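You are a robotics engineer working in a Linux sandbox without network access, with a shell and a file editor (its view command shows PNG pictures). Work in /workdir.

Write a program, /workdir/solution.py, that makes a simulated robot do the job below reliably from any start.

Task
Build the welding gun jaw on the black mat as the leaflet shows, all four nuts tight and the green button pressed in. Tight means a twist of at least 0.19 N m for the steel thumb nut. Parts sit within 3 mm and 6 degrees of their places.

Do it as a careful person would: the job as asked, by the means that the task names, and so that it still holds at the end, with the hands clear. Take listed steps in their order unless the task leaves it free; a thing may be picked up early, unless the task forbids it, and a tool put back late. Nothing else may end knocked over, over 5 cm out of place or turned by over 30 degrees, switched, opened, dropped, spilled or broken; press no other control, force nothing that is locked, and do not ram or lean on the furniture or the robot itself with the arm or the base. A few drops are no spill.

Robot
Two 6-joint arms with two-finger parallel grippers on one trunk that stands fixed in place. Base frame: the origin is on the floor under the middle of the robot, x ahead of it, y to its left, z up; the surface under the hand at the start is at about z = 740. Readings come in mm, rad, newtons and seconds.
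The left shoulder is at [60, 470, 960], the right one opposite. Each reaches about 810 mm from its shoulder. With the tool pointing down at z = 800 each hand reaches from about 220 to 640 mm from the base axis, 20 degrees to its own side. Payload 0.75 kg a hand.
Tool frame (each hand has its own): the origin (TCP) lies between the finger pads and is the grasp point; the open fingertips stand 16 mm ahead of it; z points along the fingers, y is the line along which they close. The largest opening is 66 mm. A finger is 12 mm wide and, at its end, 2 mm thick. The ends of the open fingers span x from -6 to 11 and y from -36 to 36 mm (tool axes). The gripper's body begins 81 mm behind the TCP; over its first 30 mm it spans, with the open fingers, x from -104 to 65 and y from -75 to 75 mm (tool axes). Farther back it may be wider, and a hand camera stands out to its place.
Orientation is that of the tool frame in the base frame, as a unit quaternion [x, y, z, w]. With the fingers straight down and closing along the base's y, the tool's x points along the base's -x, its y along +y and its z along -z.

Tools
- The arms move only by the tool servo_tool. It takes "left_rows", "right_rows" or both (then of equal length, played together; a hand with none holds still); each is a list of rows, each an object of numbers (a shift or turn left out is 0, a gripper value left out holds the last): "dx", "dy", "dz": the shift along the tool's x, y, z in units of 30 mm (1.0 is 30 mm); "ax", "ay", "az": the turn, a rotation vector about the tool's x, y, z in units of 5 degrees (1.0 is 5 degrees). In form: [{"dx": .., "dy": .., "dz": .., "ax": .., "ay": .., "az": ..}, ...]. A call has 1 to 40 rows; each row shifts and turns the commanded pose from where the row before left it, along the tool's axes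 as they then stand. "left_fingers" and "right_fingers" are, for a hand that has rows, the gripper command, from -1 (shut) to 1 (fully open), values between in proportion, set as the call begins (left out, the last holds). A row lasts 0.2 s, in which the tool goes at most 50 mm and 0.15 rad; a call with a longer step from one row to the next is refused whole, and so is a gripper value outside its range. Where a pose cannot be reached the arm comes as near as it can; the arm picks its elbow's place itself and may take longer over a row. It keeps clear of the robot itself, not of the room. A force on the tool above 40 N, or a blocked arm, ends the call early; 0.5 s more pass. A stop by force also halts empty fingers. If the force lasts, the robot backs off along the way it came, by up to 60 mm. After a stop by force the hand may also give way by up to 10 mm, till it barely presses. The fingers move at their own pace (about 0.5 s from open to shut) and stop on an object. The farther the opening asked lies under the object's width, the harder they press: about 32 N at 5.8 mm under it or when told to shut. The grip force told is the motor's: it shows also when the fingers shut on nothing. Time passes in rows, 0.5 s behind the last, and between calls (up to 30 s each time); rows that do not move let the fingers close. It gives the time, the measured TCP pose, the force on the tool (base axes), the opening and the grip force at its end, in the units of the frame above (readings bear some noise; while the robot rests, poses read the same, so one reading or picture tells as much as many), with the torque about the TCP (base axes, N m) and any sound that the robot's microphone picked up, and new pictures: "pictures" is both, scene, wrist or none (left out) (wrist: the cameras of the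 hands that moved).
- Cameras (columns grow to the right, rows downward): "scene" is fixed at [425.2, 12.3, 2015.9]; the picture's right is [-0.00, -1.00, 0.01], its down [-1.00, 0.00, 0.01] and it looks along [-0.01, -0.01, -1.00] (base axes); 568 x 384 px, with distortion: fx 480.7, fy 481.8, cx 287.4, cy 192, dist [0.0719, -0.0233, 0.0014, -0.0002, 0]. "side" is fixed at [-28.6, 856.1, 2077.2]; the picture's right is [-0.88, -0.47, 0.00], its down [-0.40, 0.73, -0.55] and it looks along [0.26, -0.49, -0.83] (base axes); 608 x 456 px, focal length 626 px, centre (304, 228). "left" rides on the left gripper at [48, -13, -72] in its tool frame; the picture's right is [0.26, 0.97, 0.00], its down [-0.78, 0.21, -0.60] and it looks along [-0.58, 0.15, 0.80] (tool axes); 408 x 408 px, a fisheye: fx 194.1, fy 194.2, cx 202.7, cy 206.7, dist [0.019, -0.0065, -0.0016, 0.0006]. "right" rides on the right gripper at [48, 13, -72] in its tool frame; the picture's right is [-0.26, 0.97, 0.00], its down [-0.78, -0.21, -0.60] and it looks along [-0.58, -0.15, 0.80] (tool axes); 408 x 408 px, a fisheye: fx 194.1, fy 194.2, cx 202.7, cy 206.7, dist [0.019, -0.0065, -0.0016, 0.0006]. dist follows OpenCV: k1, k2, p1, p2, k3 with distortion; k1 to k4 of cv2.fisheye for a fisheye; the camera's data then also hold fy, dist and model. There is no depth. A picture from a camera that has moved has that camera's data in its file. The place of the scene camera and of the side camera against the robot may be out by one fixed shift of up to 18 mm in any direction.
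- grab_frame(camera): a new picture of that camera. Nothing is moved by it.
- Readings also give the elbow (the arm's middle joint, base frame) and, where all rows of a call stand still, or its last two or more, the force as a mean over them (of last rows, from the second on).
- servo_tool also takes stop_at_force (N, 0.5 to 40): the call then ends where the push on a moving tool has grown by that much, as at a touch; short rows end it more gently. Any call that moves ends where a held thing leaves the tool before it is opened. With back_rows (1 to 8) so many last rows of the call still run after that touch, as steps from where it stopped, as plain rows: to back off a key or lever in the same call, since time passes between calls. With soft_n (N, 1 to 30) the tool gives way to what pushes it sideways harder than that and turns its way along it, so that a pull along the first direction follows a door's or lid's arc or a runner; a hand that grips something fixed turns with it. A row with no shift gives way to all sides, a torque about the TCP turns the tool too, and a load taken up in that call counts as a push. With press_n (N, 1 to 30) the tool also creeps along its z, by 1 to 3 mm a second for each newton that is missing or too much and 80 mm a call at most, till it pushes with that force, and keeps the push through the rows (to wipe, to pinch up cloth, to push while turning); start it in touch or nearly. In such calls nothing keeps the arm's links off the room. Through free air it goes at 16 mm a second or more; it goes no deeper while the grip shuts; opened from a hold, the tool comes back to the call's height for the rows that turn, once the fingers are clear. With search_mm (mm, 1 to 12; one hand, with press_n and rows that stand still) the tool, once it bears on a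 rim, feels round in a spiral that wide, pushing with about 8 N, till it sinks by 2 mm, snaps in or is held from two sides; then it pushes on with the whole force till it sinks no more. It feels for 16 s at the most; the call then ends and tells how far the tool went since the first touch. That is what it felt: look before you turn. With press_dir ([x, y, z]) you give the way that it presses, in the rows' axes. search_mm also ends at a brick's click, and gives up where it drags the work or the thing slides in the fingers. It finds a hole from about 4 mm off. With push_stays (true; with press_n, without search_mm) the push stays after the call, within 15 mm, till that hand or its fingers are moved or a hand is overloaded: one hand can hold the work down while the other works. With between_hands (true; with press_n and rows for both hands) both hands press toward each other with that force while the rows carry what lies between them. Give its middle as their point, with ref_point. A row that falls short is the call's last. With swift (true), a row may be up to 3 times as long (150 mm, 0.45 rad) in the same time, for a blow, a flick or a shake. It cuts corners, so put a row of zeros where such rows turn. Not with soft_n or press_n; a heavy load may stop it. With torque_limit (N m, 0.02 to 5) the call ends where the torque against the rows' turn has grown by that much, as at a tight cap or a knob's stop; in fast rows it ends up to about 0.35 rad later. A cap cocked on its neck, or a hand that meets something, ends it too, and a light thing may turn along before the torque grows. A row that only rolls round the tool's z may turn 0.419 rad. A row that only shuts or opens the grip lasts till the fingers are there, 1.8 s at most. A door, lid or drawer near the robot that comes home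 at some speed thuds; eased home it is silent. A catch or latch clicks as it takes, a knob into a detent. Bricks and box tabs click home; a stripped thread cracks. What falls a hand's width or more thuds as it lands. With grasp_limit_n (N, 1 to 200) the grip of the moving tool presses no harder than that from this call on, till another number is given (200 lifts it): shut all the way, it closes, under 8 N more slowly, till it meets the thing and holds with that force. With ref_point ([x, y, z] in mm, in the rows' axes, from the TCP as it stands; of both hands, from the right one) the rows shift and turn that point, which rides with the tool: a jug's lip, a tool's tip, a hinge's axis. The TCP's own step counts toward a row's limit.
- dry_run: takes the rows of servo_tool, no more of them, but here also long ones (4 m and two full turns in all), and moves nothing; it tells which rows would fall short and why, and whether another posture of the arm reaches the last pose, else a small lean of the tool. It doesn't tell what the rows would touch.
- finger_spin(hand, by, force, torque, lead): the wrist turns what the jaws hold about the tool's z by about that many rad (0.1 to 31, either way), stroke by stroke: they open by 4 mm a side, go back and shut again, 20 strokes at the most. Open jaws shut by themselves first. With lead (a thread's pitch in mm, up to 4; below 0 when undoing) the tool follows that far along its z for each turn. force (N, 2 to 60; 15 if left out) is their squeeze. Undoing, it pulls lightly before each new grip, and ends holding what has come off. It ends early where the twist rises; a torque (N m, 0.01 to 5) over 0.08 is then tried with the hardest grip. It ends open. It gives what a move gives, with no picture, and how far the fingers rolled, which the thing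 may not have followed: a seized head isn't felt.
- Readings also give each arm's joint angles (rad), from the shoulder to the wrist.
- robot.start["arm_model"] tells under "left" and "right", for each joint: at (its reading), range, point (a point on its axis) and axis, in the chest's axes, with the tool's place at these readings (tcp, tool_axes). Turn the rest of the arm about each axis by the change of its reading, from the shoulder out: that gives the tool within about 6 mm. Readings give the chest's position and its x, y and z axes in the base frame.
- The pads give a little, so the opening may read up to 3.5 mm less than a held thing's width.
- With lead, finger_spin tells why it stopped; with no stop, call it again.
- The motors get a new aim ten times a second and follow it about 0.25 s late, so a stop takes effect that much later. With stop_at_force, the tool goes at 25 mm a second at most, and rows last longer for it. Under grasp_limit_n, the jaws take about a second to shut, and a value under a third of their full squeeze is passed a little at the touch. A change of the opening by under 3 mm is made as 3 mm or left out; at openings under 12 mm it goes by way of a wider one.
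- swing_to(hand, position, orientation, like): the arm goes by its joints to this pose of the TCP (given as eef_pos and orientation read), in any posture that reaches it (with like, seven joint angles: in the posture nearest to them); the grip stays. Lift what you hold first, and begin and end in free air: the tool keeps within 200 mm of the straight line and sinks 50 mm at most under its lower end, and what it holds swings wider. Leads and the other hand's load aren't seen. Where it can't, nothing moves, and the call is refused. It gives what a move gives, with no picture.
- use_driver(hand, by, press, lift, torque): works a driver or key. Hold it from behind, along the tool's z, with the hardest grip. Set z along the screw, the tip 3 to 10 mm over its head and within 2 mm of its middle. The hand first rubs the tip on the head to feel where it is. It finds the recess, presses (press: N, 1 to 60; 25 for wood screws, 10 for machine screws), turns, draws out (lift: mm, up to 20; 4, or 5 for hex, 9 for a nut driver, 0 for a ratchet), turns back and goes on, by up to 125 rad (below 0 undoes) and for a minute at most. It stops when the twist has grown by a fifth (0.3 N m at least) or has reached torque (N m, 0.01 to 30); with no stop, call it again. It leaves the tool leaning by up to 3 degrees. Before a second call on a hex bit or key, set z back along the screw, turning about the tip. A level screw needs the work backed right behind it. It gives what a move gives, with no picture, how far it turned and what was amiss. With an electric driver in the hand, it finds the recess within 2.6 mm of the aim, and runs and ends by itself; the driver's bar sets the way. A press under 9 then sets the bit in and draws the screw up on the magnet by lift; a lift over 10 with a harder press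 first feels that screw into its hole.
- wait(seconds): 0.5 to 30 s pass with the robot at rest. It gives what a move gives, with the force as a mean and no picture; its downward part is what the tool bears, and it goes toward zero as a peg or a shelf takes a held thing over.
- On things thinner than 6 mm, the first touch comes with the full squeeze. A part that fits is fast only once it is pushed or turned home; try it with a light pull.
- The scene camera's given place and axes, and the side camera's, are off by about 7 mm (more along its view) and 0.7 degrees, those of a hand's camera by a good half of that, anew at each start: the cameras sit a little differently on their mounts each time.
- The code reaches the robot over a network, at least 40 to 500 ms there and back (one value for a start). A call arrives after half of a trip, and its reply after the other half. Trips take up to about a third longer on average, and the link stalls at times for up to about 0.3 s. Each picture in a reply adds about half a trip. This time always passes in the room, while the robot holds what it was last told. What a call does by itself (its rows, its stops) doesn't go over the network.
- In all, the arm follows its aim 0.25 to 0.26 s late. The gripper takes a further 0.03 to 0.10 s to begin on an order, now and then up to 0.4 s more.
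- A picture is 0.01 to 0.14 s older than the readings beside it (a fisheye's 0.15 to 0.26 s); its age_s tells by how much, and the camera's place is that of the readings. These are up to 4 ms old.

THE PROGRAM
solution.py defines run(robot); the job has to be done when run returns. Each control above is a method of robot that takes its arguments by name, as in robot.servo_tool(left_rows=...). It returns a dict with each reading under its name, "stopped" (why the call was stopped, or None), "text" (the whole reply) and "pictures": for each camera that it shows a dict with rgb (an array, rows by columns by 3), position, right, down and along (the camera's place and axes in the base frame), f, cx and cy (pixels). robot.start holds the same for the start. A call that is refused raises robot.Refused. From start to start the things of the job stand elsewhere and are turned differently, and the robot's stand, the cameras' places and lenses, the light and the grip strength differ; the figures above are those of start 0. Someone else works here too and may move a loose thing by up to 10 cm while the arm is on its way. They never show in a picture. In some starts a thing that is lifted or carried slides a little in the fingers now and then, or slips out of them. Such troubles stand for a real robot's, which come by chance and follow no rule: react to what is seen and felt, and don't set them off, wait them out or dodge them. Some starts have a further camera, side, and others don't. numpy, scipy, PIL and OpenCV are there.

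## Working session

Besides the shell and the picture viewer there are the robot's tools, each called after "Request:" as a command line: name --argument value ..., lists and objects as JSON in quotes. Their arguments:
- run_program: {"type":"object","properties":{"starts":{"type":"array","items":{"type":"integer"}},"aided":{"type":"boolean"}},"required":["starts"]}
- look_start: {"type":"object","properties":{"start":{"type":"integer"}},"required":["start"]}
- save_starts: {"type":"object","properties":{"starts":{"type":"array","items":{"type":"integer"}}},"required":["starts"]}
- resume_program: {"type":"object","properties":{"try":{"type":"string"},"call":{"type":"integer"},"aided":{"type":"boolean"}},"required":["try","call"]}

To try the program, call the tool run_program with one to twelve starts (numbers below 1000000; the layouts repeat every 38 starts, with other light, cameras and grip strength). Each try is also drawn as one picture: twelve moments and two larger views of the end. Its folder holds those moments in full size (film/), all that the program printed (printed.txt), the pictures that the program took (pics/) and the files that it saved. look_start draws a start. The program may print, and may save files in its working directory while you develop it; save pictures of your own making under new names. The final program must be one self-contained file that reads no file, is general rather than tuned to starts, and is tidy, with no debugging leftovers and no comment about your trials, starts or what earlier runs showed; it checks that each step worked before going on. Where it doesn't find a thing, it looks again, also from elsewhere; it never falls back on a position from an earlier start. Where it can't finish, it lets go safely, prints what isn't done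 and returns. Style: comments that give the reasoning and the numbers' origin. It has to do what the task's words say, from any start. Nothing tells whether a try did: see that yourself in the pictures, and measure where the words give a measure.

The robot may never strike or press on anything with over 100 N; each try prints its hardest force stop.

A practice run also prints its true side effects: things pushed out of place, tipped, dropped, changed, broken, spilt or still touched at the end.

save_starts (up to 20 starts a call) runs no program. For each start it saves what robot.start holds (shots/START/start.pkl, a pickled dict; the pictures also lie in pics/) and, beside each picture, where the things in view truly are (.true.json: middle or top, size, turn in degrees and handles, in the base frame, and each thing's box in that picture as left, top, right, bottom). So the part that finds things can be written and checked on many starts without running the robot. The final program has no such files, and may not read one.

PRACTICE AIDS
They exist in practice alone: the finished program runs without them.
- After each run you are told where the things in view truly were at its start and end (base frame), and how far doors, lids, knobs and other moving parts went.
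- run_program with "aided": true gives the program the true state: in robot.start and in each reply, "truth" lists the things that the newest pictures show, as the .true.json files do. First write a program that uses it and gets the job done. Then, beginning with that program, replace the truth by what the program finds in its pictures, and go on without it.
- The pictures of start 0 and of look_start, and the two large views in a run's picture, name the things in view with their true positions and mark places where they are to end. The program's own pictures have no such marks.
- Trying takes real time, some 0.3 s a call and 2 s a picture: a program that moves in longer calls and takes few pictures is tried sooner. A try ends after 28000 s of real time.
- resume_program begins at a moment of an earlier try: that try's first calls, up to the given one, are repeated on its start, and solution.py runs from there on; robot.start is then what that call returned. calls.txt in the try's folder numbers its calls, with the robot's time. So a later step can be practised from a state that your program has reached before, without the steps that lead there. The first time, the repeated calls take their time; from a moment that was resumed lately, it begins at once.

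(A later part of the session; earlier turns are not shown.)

```bash
cd /workdir && cat src/i_hands.py src/c_parts.py
```

```text
# ----------------------------------------------------------------------------------------------
# Looking, travelling, picking up and putting down
# ----------------------------------------------------------------------------------------------
def leaning(lean, towards, looks):
    """The tool pointing down with its camera looking along azimuth looks, then leaned towards an azimuth."""
    return rot(np.array([np.sin(towards), -np.cos(towards), 0]) * lean) @ rot(Z * looks) @ DOWN


def azimuth(v):
    return np.arctan2(v[1], v[0])


class Hands:
    def __init__(self, robot):
        self.scene = Finder()
        self.arms = [Arm(robot, self.scene, side) for side in ("left", "right")]
        self.busy = None  # the arm that is over the bench; the other one is parked
        self.lost = []  # (kind, last place) of the parts that have gone astray
        self.misses = {}  # how many searches in a row have failed, by kind
        self.upset = False  # a step has been broken off, and the hand is wherever that happened

    def ground(self, arm):
        return Ground([thing for thing in self.scene.things if thing is not arm.held])

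    def home(self, arm):
        return pose((330, 640 * arm.sign, 1000), DOWN)

    def park(self):
        if self.busy:
            arm = self.busy
            arm.follow(self.ground(arm).route(arm, self.home(arm)), opening=OPEN)
            arm.swing(arm.q)
            self.busy = None

    def travel(self, arm, T, ground=None, **options):
        """Goes to T, or as near above it as is safe."""
        if self.busy is not arm:
            self.park()
        self.busy, ground = arm, ground or self.ground(arm)
        T = arm.within_reach(shifted(T, Z * max(ground.rise(arm, T), 0)))
        return arm.follow(ground.route(arm, T), 32 if arm.held else 45, **options)

    def look(self, arm, unsure=None):
        """Learns from the picture of the arm's last move, or from a new one."""
        if arm.side not in (arm.reply.get("pictures") or {}):
            arm.follow([], picture=True)
        view = self.scene.take(arm, arm.reply["pictures"].pop(arm.side))
        view.steadied = self.scene.steady(view, (arm.held, unsure))
        if thing := arm.held:  # it may have slid along the pads, or swung between them
            pads = pose((PAD_X, 0, TIP_Z - 5))
            swung = [pads @ pose(R=rot(Y * swing * DEG)) @ inverse(pads) @ thing.local
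                     for swing in ((0,) if thing.kind in SMALL else (0, 20, -20, 40, -40, 60, -60))]
            pivots = [carry((T - pads)[:3, 3]) for T in swung]
            self.track(thing, [view], others=[(T, M @ spread((4, 0.3, 4), (0.5, 10, 0.5)) @ M.T) for T, M in zip(swung, pivots)])
        return view

    def glance(self, arm, unsure=None):
        view = self.look(arm, unsure)
        self.scene.drop_views()
        return view

    def track(self, thing, views, least=0.45, others=()):
        """Fits one thing to pictures, and gives the share of its lines found, or 0 if that isn't above least.

        Unless it plainly is where it should be, it is tried with more doubt, and then in others (pose, doubt).
        """
        believed, best = thing.local, (least,)
        doubt = about_middle(thing.kind, believed, thing.wobble(2.5, 4))
        for k, (T, extra) in enumerate([(believed, 0 * doubt), (believed, doubt), *others]):
            thing.local = T
            thing.loosen(extra)
            match = self.scene.fit(views, [thing], least=3)
            thing.loosen(-extra)
            worth = match.share() - 0.15 * (k > 1) if match else 0  # a wide search also finds chance likenesses
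            if worth > best[0]:
                best = (worth, T, extra, match)
                if worth > 0.7:
                    break
        thing.local = believed
        if len(best) == 1:
            return 0
        _, thing.local, extra, match = best
        thing.loosen(extra)
        match.keep()
        return match.share()

    def viewpoint(self, arm, place, turn, back=45, height=60):
        """A pose from which the camera sees a place at a slant between the open fingers, turned so far from the arm's line.

        Close to the robot's platform there is no room to stand back, and the hand goes farther round.
        """
        towards = azimuth(arm.radial(place))
        lean = np.arcsin(np.clip((norm((place - arm.tool.shoulder)[:2]) - back - 550) / HAND, 0, 0.55))
        for looks in towards + turn + np.copysign(35 * DEG, turn) * np.arange(4):
            position = place + height * Z - back * rot(Z * looks)[:, 0]
            if position[0] > 235:
                break
        return pose(position, leaning(lean, towards, looks))

    def round_about(self, place):
        """Five (arm, pose) stations that cover 15 cm round a place."""
        arm = self.nearest_arm(place)
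        places = [place + rot(Z * azimuth(arm.radial(place))) @ (x, y, 0) for x, y in ((-70, -65), (-70, 65), (0, 0), (50, 65), (50, -65))]
        return [(arm, self.viewpoint(arm, place, turn * DEG, 30, 125)) for place, turn in zip(places, (25, -25, 0, -35, 35))]

    def visit(self, stations):
        """Takes views from some (arm, pose) stations."""
        ground = Ground(self.scene.things)
        self.scene.drop_views()
        for arm, T in stations:
            self.travel(arm, T, ground, picture=True, opening=OPEN)
            self.look(arm)
        return self.scene.views

    def nearest_arm(self, place):
        """The busy arm if it reaches well enough."""
        return min(self.arms, key=lambda arm: max(norm((place - arm.tool.shoulder)[:2]), 640) + 10 * (arm is not self.busy) + 0.01 * norm(place - arm.tool.shoulder))

    def look_round(self, thing):
        """Takes views of a thing from two sides."""
        arm, thing.sure = self.nearest_arm(thing.middle), False
        turns = (35 * DEG, -35 * DEG)[::1 if arm.q[5] < 0 else -1]
        return self.visit([(arm, self.viewpoint(arm, thing.middle, turn, 45, 60 if thing.kind in SMALL else 100)) for turn in turns])

    def examine(self, thing):
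        """Makes sure of what a loose thing is and how it lies, and tells whether it is there; if not, it is forgotten."""
        views = self.look_round(thing)
        if thing.kind in SMALL:
            found = self.scene.confirm(thing) or not thing.doubtful and self.track(thing, views, 0.72)
        else:
            found = self.track(thing, views, 0.55)
        self.scene.drop_views()
        thing.sure = True
        if not found and thing.doubtful:
            self.scene.vacant.append(thing.middle)
            self.scene.forget(thing)
        elif not found:
            self.lose(thing)
        return found

    def stations(self, arm, again=False):
        """Rows of views that cover the bench: some looking ahead, and one back towards the robot.

        A second round stands between the places of the first and also looks farther out.
        """
        ys = np.array((620, 480, 340, 200, 60) if arm.sign > 0 else (-400, -240, -80)) - 70 * again
        rows = ((410, 0, 28), (520, 22, 28), (600, 35, 20), (350, 0, None)) if again else ((370, 0, 28), (540, 22, 28), (330, 0, None))
        for row, (x, lean, turn) in enumerate(rows):
            for i, y in enumerate(ys[::(-1) ** row]):
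                towards = azimuth(arm.radial(np.array([x, y, 0])))
                looks = (-1) ** (i + again) * turn * DEG if turn else towards - arm.sign * (150 - 45 * (i % 2)) * DEG
                yield arm.within_reach(pose((x, y, 885), leaning(lean * DEG, towards, looks)))

    def search(self, kind, near=None):
        """Looks for one more thing of a kind: round where it last was, closely at what is unexplained, and all over the bench."""
        scene, misses = self.scene, self.misses.get(kind, 0)
        real = lambda: sum(not thing.doubtful for thing in scene.all(kind))
        known = real()
        if misses or near is not None:
            scene.vacant = []
        rounds = [[] if near is None else self.round_about(near)]
        rounds += [[(arm, shifted(T, (-20 * misses, 25 * misses, 0))) for arm in self.arms for T in self.stations(arm, again)] for again in (True, False)]
        for k, stations in enumerate(rounds * (misses < 3)):
            if stations:
                relief = Relief(self.visit(stations))
                scene.find_small(relief) if kind in SMALL else scene.find_large(kind, relief, scene.views)
                scene.drop_views()
            if k == 1:  # a small part hardly stands out of the bright arms
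                scene.unknown[6:6] = [apply(thing.T, (x, 0, 30)) for thing in scene.all(STRAIGHT, HOOKED) if not thing.built
                                      for x in ((0, 30, 60, 90, 120) if thing.kind is STRAIGHT else (-60, -30, 0, 25))]
            for _ in range((8, 20, 8)[k] * (kind in SMALL)):
                scene.unknown = scene.unexplained(scene.unknown)
                doubtful = [thing for thing in scene.all(*SMALL) if thing.doubtful]
                if real() > known or not (doubtful or scene.unknown):
                    break
                if not doubtful:
                    place = scene.unknown.pop(0)
                    doubtful = [scene.put(kind, kind.resting(np.eye(3), *place[:2], place[2] - 8), scene.LOOSE)]
                    doubtful[0].doubtful = True
                self.examine(doubtful[0])
            if real() > known:
                self.misses[kind] = 0
                return
        self.misses[kind] = misses + 1
        raise Trouble(f"the {kind.name} was not found")

    def take_stock(self):
        """Makes sure that every part is known before any is touched, since the hands can only keep clear of those."""
        scene = self.scene
        for thing in scene.all(*SMALL):
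            if thing.doubtful:
                self.examine(thing)
        self.lost = [(kind, None) for kind in scene.lacking((*MOVABLE, TRAY))]
        return True

    def lose(self, thing):
        self.scene.drop_views()
        self.scene.forget(thing)
        self.lost.append((thing.kind, np.r_[thing.middle[:2], TABLE + 15]))

    def close_on(self, thing, leg):
        """Closes the fingers on a thing as a leg of a plan says."""
        arm, start = leg["arm"], leg["start"]
        grip = inverse(leg["seen at"]) @ start["tool"]
        arm.tried.append(start["tool"])
        self.travel(arm, thing.T @ grip, picture=True, opening=start["opening"])
        seen = self.track(thing, [self.look(arm, thing)], 0.5)
        self.scene.drop_views()
        if not seen or norm(thing.T[:3, 3] - leg["seen at"][:3, 3]) > 8:
            raise Trouble(f"the {thing.kind.name} has moved")
        arm.follow(arm.line(shifted(thing.T @ grip, 8 * Z), thing.T @ grip), 12, picture=True, free=False)
        self.glance(arm)
        miss = lambda: gap(arm.T, thing.T @ grip)[:3] @ arm.T[:3, :3]
        if (abs(miss()) > (1.5, 2.5, 1.0)).any():
            arm.follow(arm.line(thing.T @ grip), 12, free=False)
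        if (abs(miss()) > (5, 7, 5)).any():
            raise Trouble(f"the hand does not get at the {thing.kind.name}")
        arm.servo([{}] * 3, opening=0)
        if not -3.5 < arm.width - leg["width"] < 2.5:
            raise Trouble(f"the fingers shut to {arm.width:.0f} mm on the {thing.kind.name}")

    def take_hold(self, arm, thing):
        """The pads have centred the thing and squared it to themselves; the rest of its pose stays as seen."""
        arm.held, arm.held_width, arm.tool.payload, thing.sure = thing, arm.width, thing.kind.mass, False
        arm.source = dict(part=thing.T, tool=arm.T, rise=1.0, opening=arm.width + 10)
        thing.hang_on(arm.tool)
        thing.loosen(about_middle(thing.kind, thing.local, spread((0.5, 3, 0.5), (3, 1, 3))))
        R, point = thing.local[:3, :3], np.array([PAD_X, 0, TIP_Z - 5])
        if thing.kind.profile:
            centre = thing.local[:3, 3] + R[:, 2] * (R[:, 2] @ (point - thing.local[:3, 3]))
            square = [R[:, 2]]
        else:
            centre = min((apply(thing.local, pinch) for pinch, *_ in thing.kind.grips), key=lambda pinch: norm(pinch - point))
            square = sorted(R.T, key=lambda axis: abs(axis[1]))[:2]
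        J = np.zeros((1 + len(square), len(self.scene.P)))
        J[:, thing.slot] = [carry(centre - thing.local[:3, 3])[1]] + [np.r_[0, 0, 0, np.cross(axis, Y)] for axis in square]
        self.scene.observe(J, -np.r_[centre[1], np.array(square)[:, 1]], np.r_[0.3, [0.7 * DEG] * len(square)])

    def held_grip(self, arm):
        """The grip as it has turned out, in the form that the planner takes."""
        thing = arm.held
        if thing.kind.profile:
            side = thing.local[1, :3]
            thing.local = thing.local @ flat_pose(0, 0, 0, np.arctan2(-side[0], side[1]))
        return dict(T=inverse(thing.local)[None], width=np.array([arm.width + 1]), cost=np.zeros(1))

    def let_go(self, arm, opening, parent=None):
        thing, arm.held, arm.tool.payload = arm.held, None, 0.0
        thing.hang_on(parent)
        arm.servo([{}] * 3, opening=opening)
        arm.droop[:] = 0
        return thing

    def bring(self, arm, stops):
        """Takes the held part to above one of stops and gives the leg's end, or None if it can't be put there as it is held.

        A grip never turns out quite as planned, and the part may swing on the way.
        """
        thing = arm.held
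        for _ in range(3):
            leg = Planner(self.scene, self.arms, thing).plan(stops, (), self.held_grip(arm), [arm], 4)
            if not leg:
                break
            grip = thing.local
            self.travel(arm, leg["end"]["tool"], picture=True)
            seen = thing in self.glance(arm).used or thing.kind in SMALL  # a small one may hardly show against the fingers
            if seen and norm(gap(grip, thing.local)[3:]) < 6 * DEG:
                return leg["end"]
        return None

    def put_down(self, arm, end):
        thing = arm.held
        target = end["part"] @ inverse(thing.local)
        try:
            arm.follow(arm.line(shifted(target, (6 + end["rise"]) * Z), shifted(target, (end["rise"] - 0.5) * Z)), 10, free=False)
        except Trouble:  # it has met something or slipped out, and is best left there
            self.lose(self.let_go(arm, end["opening"]))
            raise
        self.let_go(arm, end["opening"])
        thing.reset(end["part"], about_middle(thing.kind, end["part"], RESTING + spread((2, 2, 0.5), (0, 0, 3))))
        arm.follow(arm.line(shifted(arm.T, 25 * Z)), 15, free=False)

    def set_aside(self, arm):
        """Lays the held part on a free spot. If it hangs too askew for that, it goes back to where it came from."""
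        thing = arm.held
        end = self.bring(arm, Planner(self.scene, self.arms, thing).spots(thing.middle))
        if not end:
            end = arm.source
            self.travel(arm, end["tool"])
            thing.local = inverse(end["tool"]) @ end["part"]  # the bench levels it again
        self.put_down(arm, end)

    def recover(self):
        """After a mishap: gets the busy hand up and empty."""
        arm = self.busy
        self.scene.drop_views()
        if arm is None:
            return
        arm.servo([{}] * 2)
        arm.aim = None
        if arm.emptied:
            self.lose(self.let_go(arm, OPEN / 2))
        elif not arm.held:
            arm.servo([{}] * 3, opening=arm.width + 8)
        arm.follow(arm.line(shifted(arm.T, max(self.ground(arm).rise(arm, arm.T), 40) * Z)), 15, picture=True, free=False)
        self.glance(arm)
        if arm.held:
            self.set_aside(arm)

    def persist(self, step, *arguments, patience=8):
        """Repeats a step until it says that it is done, clearing up after each mishap."""
        mishaps = []
        for _ in range(3 * patience):
            try:
                if self.upset:
                    self.recover()
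                self.upset = False
                while self.lost:
                    kind, near = self.lost.pop()
                    if self.scene.lacking([kind]):
                        self.search(kind, near)
                if step(*arguments):
                    return
            except Trouble as trouble:
                self.upset = True
                mishaps.append(str(trouble))
                if len(mishaps) >= patience:
                    break
        raise Trouble("; ".join(dict.fromkeys(mishaps)) or "the step came to no end")


# ----------------------------------------------------------------------------------------------
# The parts, as measured in hand-camera pictures. Rounded edges make small parts look about 0.4 mm
# thinner than they are; the sizes here are the ones that a picture shows. A part's frame has its
# origin under its main hole; when built in, x points to the robot's right, y away from it, z up.
# ----------------------------------------------------------------------------------------------
STUDS = dict(A=(0.0, 0.0), B=(95.0, 0.0), P=(120.0, 50.0), C=(-5.0, 100.0))
LEVER_HOLE, BUTTON_HOLE = (120.0, 100.0), (50.0, 95.0)
LONG, SHORT = 62.0, 57.0  # the tops of studs A and B, which take a washer under the nut, and of P and C
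PLATE = [(-25, -16.6), (130, -16.6), (147.8, 1.2), (147.8, 66.6), (95.3, 119), (-10, 119), (-25, 104)]
TRAY_PEGS = [(-85 + 50 * k, 12) for k in range(3)] + [(-86, -38.5)] + [(-80 + 53 * k, -90) for k in range(4)]
TRAY_STANDS = [(-75, 75, 25), (0, 75, 25), (75, 75, 15), (75, 20, 15)]  # bars: middle and half length


class Kind:
    """A sort of thing. rests: the rotations in which it lies still on a level top.

    Turned parts have a profile of (z0, z1, diameter) steps; any turn about their z is as good as another.
    """

    def __init__(self, name, pieces, count=1, profile=None, grips=(), two_faced=False, rests=(np.eye(3),), mass=0.0):
        self.name, self.count, self.profile, self.grips, self.two_faced, self.mass = name, count, profile, grips, two_faced, mass
        self.shape = Shape(*pieces)
        self.rests = list(rests)
        self.height = self.shape.cloud[:, 2].max()

    def resting(self, R, x, y, level):
        """The pose with rotation R whose middle is over (x, y) and whose lowest point is on level."""
        middle = R @ self.shape.middle
        return pose((x - middle[0], y - middle[1], level - (self.shape.cloud @ R[2]).min()), R)


def turned(name, count, profile, bore, paint):
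    """A turned part. It rests on an end, on its side unless it is flat, or leaning on the rims of its two steps."""
    (_, step, narrow), (_, height, wide) = profile[0], profile[-1]
    leans = [0] + [np.pi / 2] * (height > 10) + [np.pi, np.arctan2(step, (wide - narrow) / 2)] * (wide > narrow)
    pieces = [post(0, 0, z0, z1, d, paint, (True, d == wide)) for z0, z1, d in profile]
    pieces += [hole(0, 0, 0, height, bore)] if bore else []
    return Kind(name, pieces, count, profile, two_faced=wide == narrow, rests=[rot(Y * lean) for lean in leans])


def copper(path, tip):
    """A bent copper tube at half the block's height, and the brass tip at its end."""
    path = [np.array([x, y, 9.0]) for x, y in path + [tip]]
    return tube(path[:-1], 7.8, "copper") + tube(path[-2:], 7.3, "brass")


def sheet_on_stand(width, height, lean):
    """A sheet that leans back from its lower edge; only its own four edges count as lines."""
    depth = height * np.sin(lean)
    wedge = prism(rectangle(-width / 2, width / 2, 0, depth + 30, 0),
                  rectangle(-width / 2, width / 2, depth, depth + 2, height * np.cos(lean)), "paper", 12)
    wedge.creases = wedge.creases[wedge.creases[:, :3] @ wedge.planes[0, :3] > -0.1]
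    return wedge


# Grips of the parts that are not turned: a point between the pads, the width there, the axis along which the
# pads close, and a cost. One that costs 1 or more is off the centre of mass, and only good for shifting the part.
BASE = Kind("base plate", [slab(PLATE, 0, 8, "blue")] + [post(*xy, 8, LONG if name in "AB" else SHORT, 7.4, "steel") for name, xy in STUDS.items()])
MAT = Kind("mat", [box(-175, 175, -90, 90, 0, 1.8, "black", 9)])
TRAY = Kind("tray", [box(-110, 110, -115, 115, 0, 17.6, "grey", 7), hole(-25, -38.4, 0, 17.6, 6.7, False),
                     hole(45, -38.4, 0, 17.6, 12.7, False)] + [post(x, y, 17.6, 23.3, 6.2, "grey", (False, True)) for x, y in TRAY_PEGS]
            + [box(x - 6, x + 6, y - half, y + half, 17.6, 25.8, "grey") for x, y, half in TRAY_STANDS])
RACK = Kind("rack", [box(x - 6, x + 6, -48, 48, 0, 12, "grey") for x in (-30, 30)] + [box(-24, 24, -3, 3, 0, 6, "grey")])
LEAFLET = Kind("leaflet", [sheet_on_stand(420, 297, 30 * DEG)])
STRIP = Kind("brown strip", [box(-65, 65, -14.9, 14.9, 0, 6, "brown"), hole(-47.5, 0, 0, 6, 14.2), hole(47.5, 0, 0, 6, 14.2)],
             2, grips=[((x, 0, 3), 30, Y, abs(x) / 150) for x in (0, -12, 12)], two_faced=True)
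STRAIGHT = Kind("straight arm", [box(-17.4, 135, -14.9, 14.9, 0, 17.6, "steel"), hole(0, 0, 0, 17.6, 13.8), hole(95, 0, 0, 17.6, 13.8)]
                + copper([(135, 0), (252, 0), (261, 4), (264, 13)], (264, 27)), grips=[((106, 0, 9), 30, Y, 0), ((80, 0, 9), 30, Y, 1), ((126, 0, 9), 30, Y, 1)], mass=0.42)
HOOKED = Kind("hooked arm", [slab([(-71, -16), (31, -16), (35, -12), (35, 12), (31, 16), (-71, 16), (-75, 12), (-75, -12)], 0, 17.6, "steel"),
                             hole(0, 0, 0, 17.6, 18.6), box(-11, 11, 15, 60, 0, 5.8, "steel"), hole(0, 50, 0, 5.8, 6.3)]
              + copper([(35, 0), (52, 2), (80, 28), (96, 35), (114, 37), (130, 31), (140, 20), (141, 8)], (141, -7)),
              grips=[((23, 0, 9), 32, Y, 0), ((0, 31, 3), 22, X, 1)], mass=0.4)
CYLINDER = Kind("air cylinder", [box(16, 26, -13.5, 13.5, 0, 27.4, "black", 3), box(26, 77, -12.3, 12.3, 1.4, 26, "steel", 3),
                                 box(77, 87.5, -13.5, 13.5, 0, 27.4, "black", 3), post(0, 0, 0, 11.5, 21.8, "black"), hole(0, 0, 0, 11.5, 9.6),
                                 post(125, 0, 12, 20, 17, "steel"), hole(125, 0, 12, 20, 8), rod((87.5, 0, 15), (117, 0, 15), 2.9, "steel", (False, False))],
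                grips=[((x, 0, 14), 25, Y, abs(x - 52) / 100) for x in (52, 44, 60)], rests=[rot(X * a * np.pi / 2) for a in (0, 1, -1, 2)], mass=0.12)
TOP = Kind("handle plate", [slab(PLATE, 0, 7.7, "blue"), box(31.4, 86.6, 39, 57.2, 7.7, 38.5, "black"), hole(*BUTTON_HOLE, 0, 7.7, 12.2)]
           + [hole(x, y, 0, 7.7, 8.6) for x, y in STUDS.values()], grips=[((59, 48, 23), 19, Y, 0), ((59, 48, 23), 55.5, X, 0.4)], mass=0.4)
WHITE_WASHER = turned("white washer", 2, [(0, 6, 48)], 18.4, "white")
BROWN_WASHER = turned("brown washer", 2, [(0, 5, 24)], 9, "brown")
BUSH = turned("brass bush", 1, [(0, 29.5, 17.5)], 8.6, "brass")
SLEEVE = turned("white sleeve", 2, [(0, 29.7, 12.7)], 8, "white")
SPACER = turned("black spacer", 1, [(0, 17.6, 17.5)], 9, "black")
NUT = turned("thumb nut", 4, [(0, 4.6, 17), (4.6, 15.4, 24.2)], 9, "steel")
PIN = turned("link pin", 1, [(0, 14, 5.6), (14, 22.6, 13.6)], None, "steel")
BUTTON = turned("green button", 1, [(0, 6.8, 11.3), (6.8, 17, 19.6)], None, "green")
SMALL = (BUSH, SLEEVE, SPACER, NUT, PIN, BUTTON, WHITE_WASHER, BROWN_WASHER)
MOVABLE = SMALL + (STRIP, STRAIGHT, HOOKED, CYLINDER, TOP)

# The gripper in the tool frame, measured from its own camera and from the other hand's. The
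# fingers (y from half the opening) taper to a tip 10 mm wide whose middle is at x = 3.4.
TIP_Z, PAD_X = 17.8, 3.4
FINGERS = {side: Shape(prism(rectangle(-22.1, 19.8, side * 5.6, side * 26.8, -40), rectangle(-1.5, 8.3, 0, side * 1.9, TIP_Z), "black", 2.5),
                       rod((16.7, side * 6, -48.5), (16.7, side * 25.7, -48.5), 10.7, "black"),
                       box(-29, 21, side * 5.6, side * 26, -75, -40, "black", 8)) for side in (1, -1)}
BODY = Shape(box(-23, 23, -47, 47, -81, -64, "black", 9), box(-23, 23, -75, 75, -111, -81, "black", 9),
             box(-25, 25, -25, 25, -215, -111, "black", 12), box(-108, -23, -24, 24, -138, -78, "black", 12))
LENS_BOX = Shape(box(-12, 12, -12, 12, -24, -1, "black", 6))
# The robot's own platform and its arms' feet in the base frame, as far out as dry_run keeps the hands from them.
PLATFORM = Shape(box(-300, 168, -610, 610, 770, 834, "black", 60), *(box(-50, 168, y - 175, y + 175, 834, 850, "black", 60) for y in (-470, 470)))

# How each paint looks beside the bench's wood: log(red / green), log(blue / green) and log brightness,
# less the wood's. Given are a face that looks up, a wall in the shade, and the scatter about them.
PAINTS = dict(
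    wood=((0, 0, 0.08), (0.03, -0.04, -0.45), (0.04, 0.06, 0.15)),
    black=((-0.18, 0.29, -0.75), (0, 0.05, -1.9), (0.08, 0.14, 0.22)),
    blue=((-0.45, 0.6, -0.2), (-0.65, 0.72, -1.5), (0.13, 0.1, 0.25)),
    brass=((0, -0.42, 0), (0.18, -0.85, -0.9), (0.1, 0.17, 0.3)),
    brown=((0.15, 0.13, -0.38), (0.2, 0.03, -1.1), (0.07, 0.08, 0.2)),
    copper=((0.29, -0.16, -0.1), (0.37, -0.24, -0.7), (0.09, 0.11, 0.3)),
    green=((-0.97, -0.29, -0.5), (-0.66, -0.46, -1.3), (0.25, 0.18, 0.3)),
    grey=((-0.22, 0.32, 0.08), (-0.12, 0.23, -0.9), (0.04, 0.06, 0.15)),
    steel=((-0.21, 0.3, 0.42), (-0.03, 0.08, -0.55), (0.06, 0.09, 0.25)),
    white=((-0.2, 0.28, 0.4), (-0.1, 0.19, -0.35), (0.05, 0.07, 0.2)),
    paper=((-0.12, 0.17, 0.1), (-0.3, 0.35, -0.7), (0.08, 0.09, 0.25)))
```

```bash
cd /workdir && cat src/e_arm.py && cat sim.py t33.py
```

```text
# ----------------------------------------------------------------------------------------------
# The arms. Link lengths and ranges are those of robot.start["arm_model"].
# ----------------------------------------------------------------------------------------------
ELBOW = np.array([59.55, 0, 300])
UPPER_ARM, KINK, FOREARM, HAND = norm(ELBOW), np.arctan2(ELBOW[0], ELBOW[2]), 300.0, 199.8
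# A little inside the ranges, and away from a straight elbow or wrist, where rows fall short.
LOWEST = np.array([-170, -95, 11.2 + 19, -120, 14, -168]) * DEG
HIGHEST = np.array([170, 66, 165, 120, 121, 168]) * DEG
OPEN = 66.0
DOWN = np.diag([-1.0, 1, -1])


class Trouble(Exception):
    """A step has not worked; whoever catches this looks again."""


def quaternion_to_matrix(q):
    q = unit(q) * np.sign(q[3] or 1)
    return rot(unit(q[:3]) * 2 * np.arctan2(norm(q[:3]), q[3]))


def matrix_to_quaternion(R):
    v = rotvec(R)
    return [*(unit(v) * np.sin(norm(v) / 2)), np.cos(norm(v) / 2)]


class Tool(Frame):
    """Where a tool truly is, given its joint readings.

    The readings miss the truth by six joint offsets, four joints' sag under gravity and a shifted,
    tilted shoulder mount. What these leave (about 1 mm) is this frame's own error, which holds
    nearby and fades as the arm moves on.
    """
    LOCAL = spread(0.9, 0.22)

    class Errors:
        def __init__(self, belief):
            self.values = np.zeros(16)
            belief.add(self, np.diag(np.r_[np.array([1.8, 1.8, 1.8, 2.5, 2, 2, 0.5, 0.5, 0.5, 0.5]) * DEG, 3, 3, 3, [0.4 * DEG] * 3] ** 2))

        def absorb(self, step):
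            self.values += step

    def __init__(self, belief, shoulder, q):
        super().__init__(belief, None, self.LOCAL)
        self.shoulder, self.q, self.rest, self.errors = shoulder, q, np.zeros(6), self.Errors(belief)
        self.payload = 0.0  # kg between the fingers
        self.absorb(np.zeros(6))

    def chain(self, q):
        """The pose that joint angles q give a flawless arm, and each joint's place and axis."""
        waist = rot(Z * q[0])
        upper = waist @ rot(Y * q[1])
        lower = upper @ rot(Y * q[2])
        rolled = lower @ rot(Z * q[3])
        R = rolled @ rot(Y * q[4]) @ rot(Z * q[5])
        elbow = self.shoulder + upper @ ELBOW
        wrist = elbow + FOREARM * lower[:, 2]
        return (pose(wrist + HAND * R[:, 2], R), np.array([self.shoulder, self.shoulder, elbow, wrist, wrist, wrist]),
                np.array([Z, waist[:, 1], upper[:, 1], lower[:, 2], rolled[:, 1], R[:, 2]]))

    def solve(self, T):
        """The flawless arm's joint angles for one or many poses, elbow up (straight if out of reach)."""
        x, y, z = np.moveaxis(T[..., :3, 3] - HAND * T[..., :3, 2] - self.shoulder, -1, 0)
        bend = np.arccos(np.clip((x * x + y * y + z * z - UPPER_ARM ** 2 - FOREARM ** 2) / (2 * UPPER_ARM * FOREARM), -1, 1))
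        waist = np.arctan2(y, x)
        pitch = np.arctan2(np.hypot(x, y), z) - np.arctan2(FOREARM * np.sin(bend), UPPER_ARM + FOREARM * np.cos(bend)) + bend
        side = np.stack([-np.sin(waist), np.cos(waist), 0 * waist], -1)
        ahead = np.stack([np.cos(waist) * np.sin(pitch), np.sin(waist) * np.sin(pitch), np.cos(pitch)], -1)
        M = np.stack([np.cross(side, ahead), side, ahead], -2) @ T[..., :3, :3]
        return np.stack([waist, pitch - bend - KINK, bend + KINK, np.arctan2(M[..., 1, 2], M[..., 0, 2]),
                         np.arccos(np.clip(M[..., 2, 2], -1, 1)), np.arctan2(M[..., 2, 1], -M[..., 2, 0])], -1)

    def loads(self, q, links=1.0):
        """Gravity's torque (N m) on each joint, from the payload and about 0.8, 0.8 and 1 kg in the three links."""
        T, places, axes = self.chain(q)
        centres = np.array([(places[1] + places[2]) / 2, (places[2] + places[3]) / 2, (places[3] + T[:3, 3]) / 2, T[:3, 3]])
        masses = np.c_[links * np.array([[0, 0, 0], [0.8, 0.8, 1], [0, 0.8, 1], [0, 0, 1], [0, 0, 1], [0, 0, 0]]), np.full(6, self.payload)]
        moments = masses @ centres - masses.sum(1, keepdims=True) * places
        return 9.8e-3 * (moments[:, 0] * axes[:, 1] - moments[:, 1] * axes[:, 0])

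    def bent(self, q):
        return self.errors.values[:6] + np.r_[0, self.errors.values[6:10], 0] * self.loads(q)

    def mount(self):
        return nudged(pose(self.shoulder), self.errors.values[10:]) @ pose(-self.shoulder)

    def truly(self, q):
        return nudged(self.mount() @ self.chain(q + self.bent(q))[0], self.rest)

    def readings_for(self, T):
        """The joint readings at which the tool is truly at T."""
        q = self.solve(inverse(self.mount()) @ nudged(T, -self.rest))
        return q - self.bent(q)

    def slack(self, T):
        """How far (rad) the joints stay inside their working ranges at one or many poses; below 0 is out of reach."""
        q = self.solve(inverse(self.mount()) @ T)
        read = q - self.bent(self.q)
        return np.minimum(np.minimum(read - LOWEST, HIGHEST - read).min(-1), q[..., 2] - LOWEST[2])

    def absorb(self, step):
        self.rest = self.rest + step
        self.known = None

    @property
    def T(self):
        if self.known is None:
            self.known = self.truly(self.q)
        return self.known

    def slopes(self):
        J = super().slopes()
        T, places, axes = self.chain(self.q + self.bent(self.q))
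        joints = np.c_[np.cross(axes, T[:3, 3] - places), axes].T
        J[:, self.errors.slot] = np.c_[joints, (joints * self.loads(self.q))[:, 1:5], carry(T[:3, 3] - self.shoulder)]
        return J

    def moved_to(self, q):
        way = norm(q - self.q)
        if way > 1e-4:
            stays = np.exp(-way / (30 * DEG))
            J = np.zeros((6, len(self.belief.P)))
            J[:, self.slot] = stays * np.eye(6)
            self.belief.replace(self, J)
            # The second term is the encoders' step of 0.088 degrees.
            self.loosen((1 - stays ** 2) * self.LOCAL + spread(0.2, 0.04))
            self.q, self.rest, self.known = q, stays * self.rest, None


class Arm:
    """Moves one hand to true poses, allowing for the joints' friction."""

    def __init__(self, robot, belief, side):
        self.robot, self.side = robot, side
        self.sign = 1 if side == "left" else -1
        start = robot.start
        self.tool = Tool(belief, np.array([60.0, 470 * self.sign, 960]), self.angles(start))
        told = pose(start[side + "_eef_pos"], quaternion_to_matrix(start[side + "_orientation"]))
        self.lens_box = inverse(told) @ View(start["pictures"][side]).told
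        self.camera = Frame(belief, self.lens_box, spread((3.2, 2.5, 3.8), 0.35), self.tool)
        self.wood, self.calibrated = None, False  # the bench's colour in this camera; whether its mount is known
        self.aim = None  # the commanded pose, while it is known
        self.learned, self.droop = np.zeros((2, 6)), np.zeros(6)
        self.lean = np.zeros(6)  # which way each joint was last drawn
        self.held, self.held_width, self.source = None, 0.0, None  # the part in the fingers, its width, and where it lay
        self.tried = []  # the tool's poses in earlier attempts at the present step
        self.read(start)

    def angles(self, reply):
        q = np.array(reply[self.side + "_joint angles"])[[0, 1, 3, 4, 5, 6]]
        return q * [-self.sign, 1, 1, -self.sign, 1, -self.sign]

    def read(self, reply):
        self.reply = reply
        self.tool.moved_to(self.angles(reply))
        self.width = reply[self.side + "_width"]
        self.force = np.array(reply.get(self.side + "_mean force") or reply[self.side + "_force"])
        if reply.get("stopped"):
            self.aim = None
        return reply

    @property
    def T(self):
        return self.tool.T

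    @property
    def q(self):
        return self.tool.q

    def radial(self, place):
        """The level direction from the shoulder to a place."""
        return unit((place - self.tool.shoulder) * (1, 1, 0))

    def within_reach(self, T):
        """T, drawn towards the shoulder as far as the elbow needs it."""
        for _ in range(60):
            if self.tool.solve(inverse(self.tool.mount()) @ T)[2] > LOWEST[2]:
                break
            T = shifted(T, -3 * self.radial(T[:3, 3] - HAND * T[:3, 2]))
        return T

    def barred(self, T, points):
        """How much higher each of the gripper's points at T would have to be for the robot to let it go there.

        It keeps its hands off its own platform by the joints' readings, however far off those are. The bounds are dry_run's.
        """
        if points[:, 0].min() > 240:
            return -np.inf
        read = apply(self.tool.chain(self.tool.readings_for(T))[0] @ inverse(T), points)
        return np.where(read[:, 0] < 183, 838 - read[:, 2], -np.inf)

    def by_wrist(self, T, point):
        """The small motion (up or down, and a turn about point) after which T needs only the wrist's joints to move.

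        They have far less friction than the shoulder and the elbow.
        """
        present, wanted = (U[:3, 3] - HAND * U[:3, 2] - point for U in (self.T, T))
        rise = (present[2] - np.sqrt(wanted @ wanted - present[:2] @ present[:2])) * Z
        return pose(point + rise, turn_onto(wanted, present - rise)) @ pose(-point)

    def pieces(self, opening):
        """The gripper's shapes with their poses in the tool frame."""
        return [(FINGERS[s], pose((0, s * opening / 2, 0))) for s in (1, -1)] + [(BODY, np.eye(4)), (LENS_BOX, self.lens_box)]

    def play(self, q):
        """Reading minus command of each joint while its angle rises (row 0) or falls (row 1).

        Friction holds a joint anywhere between the two, and grows with the load that it lifts.
        """
        load = self.tool.loads(q)
        rising = [-0.12, 0.22, -0.1, -0.13, -0.12, -0.2]
        falling = [0.18, 0.55 + 0.24 * load[1], 0.8, 0.13, 0.25, 0.2]
        # The motors allow for the links' weight, but not for the payload's.
        yielding = self.tool.loads(q, 0) * (0, 0.2, 0.4, 0.6, 0.6, 0)
        return (np.array([rising, falling]) + yielding) * DEG + self.learned + self.droop

    def command_for(self, q, before):
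        """The commanded joint angles that draw the joints from before to q.

        A joint that hardly has to move keeps its side of the play, since crossing it jolts the arm.
        """
        rising, falling = self.play(q)
        self.lean = np.clip(self.lean + (q - before) / (0.05 * DEG), -1, 1)
        return q - (rising + falling) / 2 - self.lean * (rising - falling) / 2

    def learn(self, q, before):
        """After a free move from before towards q: mends the play of the joints that have moved, or should have."""
        miss = np.clip(self.q - q, -0.8 * DEG, 0.8 * DEG) * (abs(self.lean) == 1) * (np.maximum(abs(self.q - before), abs(q - before)) > 0.15 * DEG)
        self.learned[(self.lean < 0).astype(int), range(6)] += 0.2 * miss
        self.droop += 0.3 * miss

    def rows(self, aims, pace):
        """Rows that take the command through these poses, at most pace mm or pace / 300 rad each."""
        rows = []
        for aim in aims:
            step = gap(self.aim, aim)
            count = int(max(norm(step[:3]) / pace, norm(step[3:]) / min(pace / 300, 0.14))) + 1
            for _ in range(count):
                R = self.aim[:3, :3]
                rows.append(dict(zip(("dx", "dy", "dz", "ax", "ay", "az"), map(float, np.r_[step[:3] / 30 @ R, step[3:] / (5 * DEG) @ R] / count))))
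                self.aim = nudged(self.aim, step / count)
        return rows

    @property
    def emptied(self):
        """Whether what the fingers held has got out of them."""
        return self.held is not None and self.width < self.held_width - 3.5

    def order(self, control, **arguments):
        try:
            return self.read(control(**arguments))
        except self.robot.Refused as refusal:
            self.aim = None
            raise Trouble(f"the {self.side} arm refused: {refusal}")

    def servo(self, rows, opening=None, **options):
        if opening is not None:
            options[self.side + "_fingers"] = float(np.clip(2 * opening / OPEN - 1, -1, 1))
        return self.order(self.robot.servo_tool, **{self.side + "_rows": rows}, **options)

    def push(self, force):
        """Presses straight down for two seconds, which leaves the command unknown."""
        self.aim = None
        return self.servo([{}] * 10, press_n=force, press_dir=list(map(float, -self.T[2, :3])))

    def swing(self, q):
        """Goes to joint readings q by an absolute order, which also makes the command known again."""
        q = self.command_for(q, self.q)
        aim = self.tool.chain(q)[0]
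        like = np.insert(q * [-self.sign, 1, 1, -self.sign, 1, -self.sign], 2, 0)
        self.aim = aim
        self.order(self.robot.swing_to, hand=self.side, position=list(map(float, aim[:3, 3])),
                   orientation=list(map(float, matrix_to_quaternion(aim[:3, :3]))), like=list(map(float, like)))
        if self.aim is None:
            raise Trouble(f"the {self.side} hand was stopped: {self.reply['stopped']}")

    def follow(self, path, pace=45, picture=False, free=True, **options):
        """Follows a path of joint readings; free says that nothing will touch the hand on the way."""
        if self.aim is None:  # after a stop the command is unknown by as much as the joints' play
            self.lean = np.zeros(6)
            try:
                self.swing(self.q)
            except Trouble:  # as right beside the robot's own platform; then the readings have to do
                self.aim = self.tool.chain(self.q)[0]
        start = self.q
        rows = self.rows([self.tool.chain(self.command_for(q, before))[0] for q, before in zip(path, [start] + list(path))], pace)
        rows += [{}] * (2 if picture else 1)  # a fisheye's picture is up to 0.26 s old
        while rows:
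            call, rows = rows[:40], rows[40:]
            reply = self.servo(call, pictures="wrist" if picture and not rows else "none", **options)
            if reply["stopped"] and "torque_limit" in options and "torque" in reply["stopped"]:
                break
            if reply["stopped"]:
                raise Trouble(f"the {self.side} hand was stopped: {reply['stopped']}")
        if self.emptied:
            raise Trouble(f"the {self.held.kind.name} has slipped out")
        if free and len(path):
            # Friction leaves the tool 5 mm off at most; if it is held back by more, the robot has changed the command.
            if norm(gap(self.tool.truly(path[-1]), self.T)[:3]) < 10:
                self.learn(path[-1], start)
            else:
                self.aim = None
        return reply

    def line(self, *poses, step=20.0):
        """Joint readings along straight ways through these true poses, at most step mm apart."""
        path = []
        for T, U in zip((self.T,) + poses, poses):
            way = gap(T, U)
            count = int(max(norm(way[:3]) / step, norm(way[3:]) / max(step / 200, 0.05))) + 1
            path += [self.tool.readings_for(self.within_reach(nudged(T, way * (k + 1) / count))) for k in range(count)]
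        return path
"""offline planning test on the true layouts: python3 sim.py seed layouts.."""
from ck import *
import tab
class Fake:
    def __init__(s,n): s.start=pickle.load(open(f'/workdir/shots/{n}/start.pkl','rb'))
import io;Dev.log=io.StringIO()
exec(open('aid.py').read())
F=Fake(0)
NAME={BUSH:'brass pivot bush',SLEEVE:'white insulating sleeve',SPACER:'black spacer',PIN:'steel link pin',BUTTON:'green trigger button'}
def real(s):
    fs=sorted(glob.glob(f'/workdir/runs/03[89]_start{s}/ck_*'))[-1:] or sorted(glob.glob(f'/workdir/runs/04[0-9]_start{s}/ck_*'),key=lambda f:int(f.split('ck_')[1].split('_')[0]))[:1]
    if not fs: return None
    u=UP(open(fs[0],'rb'));u.robot=None;B=u.load()[0];upgrade(B);B.seats=leaflet_steps();return B
def make(s,seed):
    rng=np.random.default_rng(seed*100+s);B=real(s) if seed%2==0 else None
    if B:
        S=B.scene;x0=B.base.T[0,3]-205;y0=B.base.T[1,3];return fill(B,S,rng,x0,y0)
    B=Builder(F);S=B.scene;T=tab.truth(s);from_truth(S,T)
    base=B.base.T;x0=base[0,3]-205;y0=base[1,3]
    S.bench=np.array([(max(x0,165),y0-700,740),(x0+640,y0-700,740),(x0+640,y0+560,740),(max(x0,165),y0+560,740)],float)
    S.put(LEAFLET,shifted(base@flat_pose(105,240,0),-2.2*Z),RESTING)
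    st=S.all(STRIP)
    if len(st)==2: S.put(RACK,flat_pose(*(st[0].middle+st[1].middle)[:2]/2,740,heading(st[0].T)),RESTING)
    for t in T:
        if t['tilt']:
            k={v:k for k,v in NAME.items()}.get(t['name']) or {'small air cylinder':CYLINDER,'brown insulating strip':STRIP}[t['name']]
            R=rot(Z*(rng.uniform(0,6.3) if k.profile else t['yaw']*DEG))@(rot(Y*t['tilt']*DEG) if k.profile else np.eye(3))
            S.put(k,k.resting(R,*t['centre'][:2],max(t['foot_top_z'][0],740)),RESTING)
    return fill(B,S,rng,x0,y0)
def fill(B,S,rng,x0,y0):
    for k in S.lacking(MOVABLE):
        while 1:
            p=np.array([rng.uniform(x0+20,x0+430),rng.uniform(y0-130,y0+400),740]);G=Ground(S.things)
            pts=p+np.vstack([[0,0,0],13*circle(Z,8)]);h=G.under(pts,0)
            if h.max()-h.min()<1 and h.max()<760 and abs(h.max()-742)>1 and abs(h.max()-750)>1.5 and norm(p[:2]-(60,470))<760: break
        R=k.rests[rng.choice(len(k.rests),p=[.6,.1,.2,.1])] if k is NUT else np.eye(3)
        S.put(k,k.resting(rot(Z*rng.uniform(0,6.3))@R,*p[:2],h.max()),RESTING)
    for t in S.all(*MOVABLE): t.local=shifted(t.local,rng.normal(size=3)*(1,1,.5))
    return B,rng
def play(s,seed,verbose=False):
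    B,rng=make(s,seed);S=B.scene;out=[];t0=time.time()
    for i,seat in enumerate(B.seats):
        if seat.kind is STRAIGHT:
            p=B.workplace()
            if p is not None:
                d=gap(B.base.T,p);ok=Planner(S,B.arms,B.seats[4].thing).plan([Stop(STRIP,p@B.seats[4].thing.local,10,80)])
                out.append(f"slide{d[0]:.0f},{d[1]:.0f},{d[5]/DEG:.0f}{'' if ok else ' **NOSLIDE**'}");home=B.base.T;B.base.local=p
        notes=[]
        for n in range(8):
            thing=min((t for t in S.all(seat.kind) if not t.built),key=lambda t:norm(t.middle-B.base.middle));st=seat
            try:
                while 1:
                    leg,h=B.next_leg(thing,st)
                    if not h: break
                    thing,st=h,None
            except Trouble as e:
                notes.append(f'**NONE {thing.kind.name} {thing.middle.round().astype(int).tolist()} y{heading(thing.T)/DEG:.0f} t{np.arccos(thing.T[2,2])/DEG:.0f}**')
                if verbose: return B,thing,st
                if st is None: S.forget(thing);S.put(thing.kind,thing.kind.resting(np.eye(3),400,650+0*n,740),RESTING);continue
                leg=None;break
            tl=lambda e:np.arccos(-e['tool'][2,2])/DEG
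            if leg['stop'].fussy:
                if tl(leg['end'])>32 or leg['stop'].grace: notes.append(f"{leg['arm'].side[0]}{tl(leg['end']):.0f}"+(f"g{leg['stop'].grace}" if leg['stop'].grace else ''))
                break
            notes.append(('via' if st else 'clear '+thing.kind.name.split()[1])+(f"g{leg['stop'].grace}" if leg['stop'].grace else ''))
            thing.local=shifted(leg['end']['part'],rng.normal(size=3)*(3,3,.5))
        else: notes.append('**ENDLESS**');thing=min((t for t in S.all(seat.kind) if not t.built),key=lambda t:norm(t.middle-B.base.middle))
        seat.place=seat.tipped@seat.T;thing.reset(seat.place,RESTING,B.base);thing.built=True;seat.thing=thing
        if seat.kind is TOP:
            for o in B.seats[5:9]: o.thing.local=o.T
        if seat.kind is NUT:
            try:
                sc=Screwing(B,seat);arc=(sc.turns[0]-sc.turns[-1])/DEG
                if arc<120: notes.append(f'arc{arc:.0f}')
            except Trouble: notes.append('**NOTURN**')
            thing.local=shifted(thing.local,-8*Z)
        if notes: out.append(f"{i}{seat.kind.name.split()[1][:3]}:"+','.join(notes))
    if any(o.startswith('slide') for o in out) and not Planner(S,B.arms,S.one(TOP)).plan([Stop(TOP,home@S.one(TOP).local,10,80)]): out.append('**NOBACK**')
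    print(s,B.base.T[:2,3].round().astype(int),' '.join(out),f'{time.time()-t0:.0f}s',flush=True)
if __name__=='__main__':
    for s in map(int,sys.argv[2:]): play(s,int(sys.argv[1]))
from sim import *
def why(B,thing,seat):
    P=Planner(B.scene,B.arms,thing);G=P.grips(thing.kind)
    print('WHY',thing.kind.name,thing.middle.round(),'tilt',round(np.arccos(thing.T[2,2])/DEG),'yaw',round(heading(thing.T)/DEG),'base',B.base.T[:2,3].round())
    for name,st in (('start',Stop(thing.kind,thing.T)),)+((('goal',B.seat_stop(seat)),) if seat else ()):
        st.rate(B.arms,G,3)
        print(' ',name,'finite by arm',np.isfinite(st.best).sum(1),'of',len(G['T']))
        for a in range(2):
            rows=[]
            for g,k in np.random.default_rng(0).permutation(np.argwhere(np.isfinite(st.costs[a])))[:600]:
                    pts,w=P.fixed.wants(B.arms[a],st.tools[g,k],(G['width'][g],G['width'][g]+7))
                    rows.append((round(float(w.max()),1),round(np.arccos(-st.tools[g,k,2,2])/DEG),pts[w.argmax()].round().astype(int).tolist()))
            if rows: print('    ',a,sorted(rows)[:3])
        if not np.isfinite(st.best).any():
            for a in B.arms:
                sl=a.tool.slack(st.tools)-9*(st.tools[...,2,2]>-np.cos(62*DEG));g,k=np.unravel_index(sl.argmax(),sl.shape);print('     best slack',round(sl.max()/DEG,1),(a.tool.solve(st.tools[g,k])/DEG).round())
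if __name__=='__main__':
  for s in map(int,sys.argv[2:]):
    r=play(s,int(sys.argv[1]),True)
    if r: print(s,end=' ');why(*r)
```

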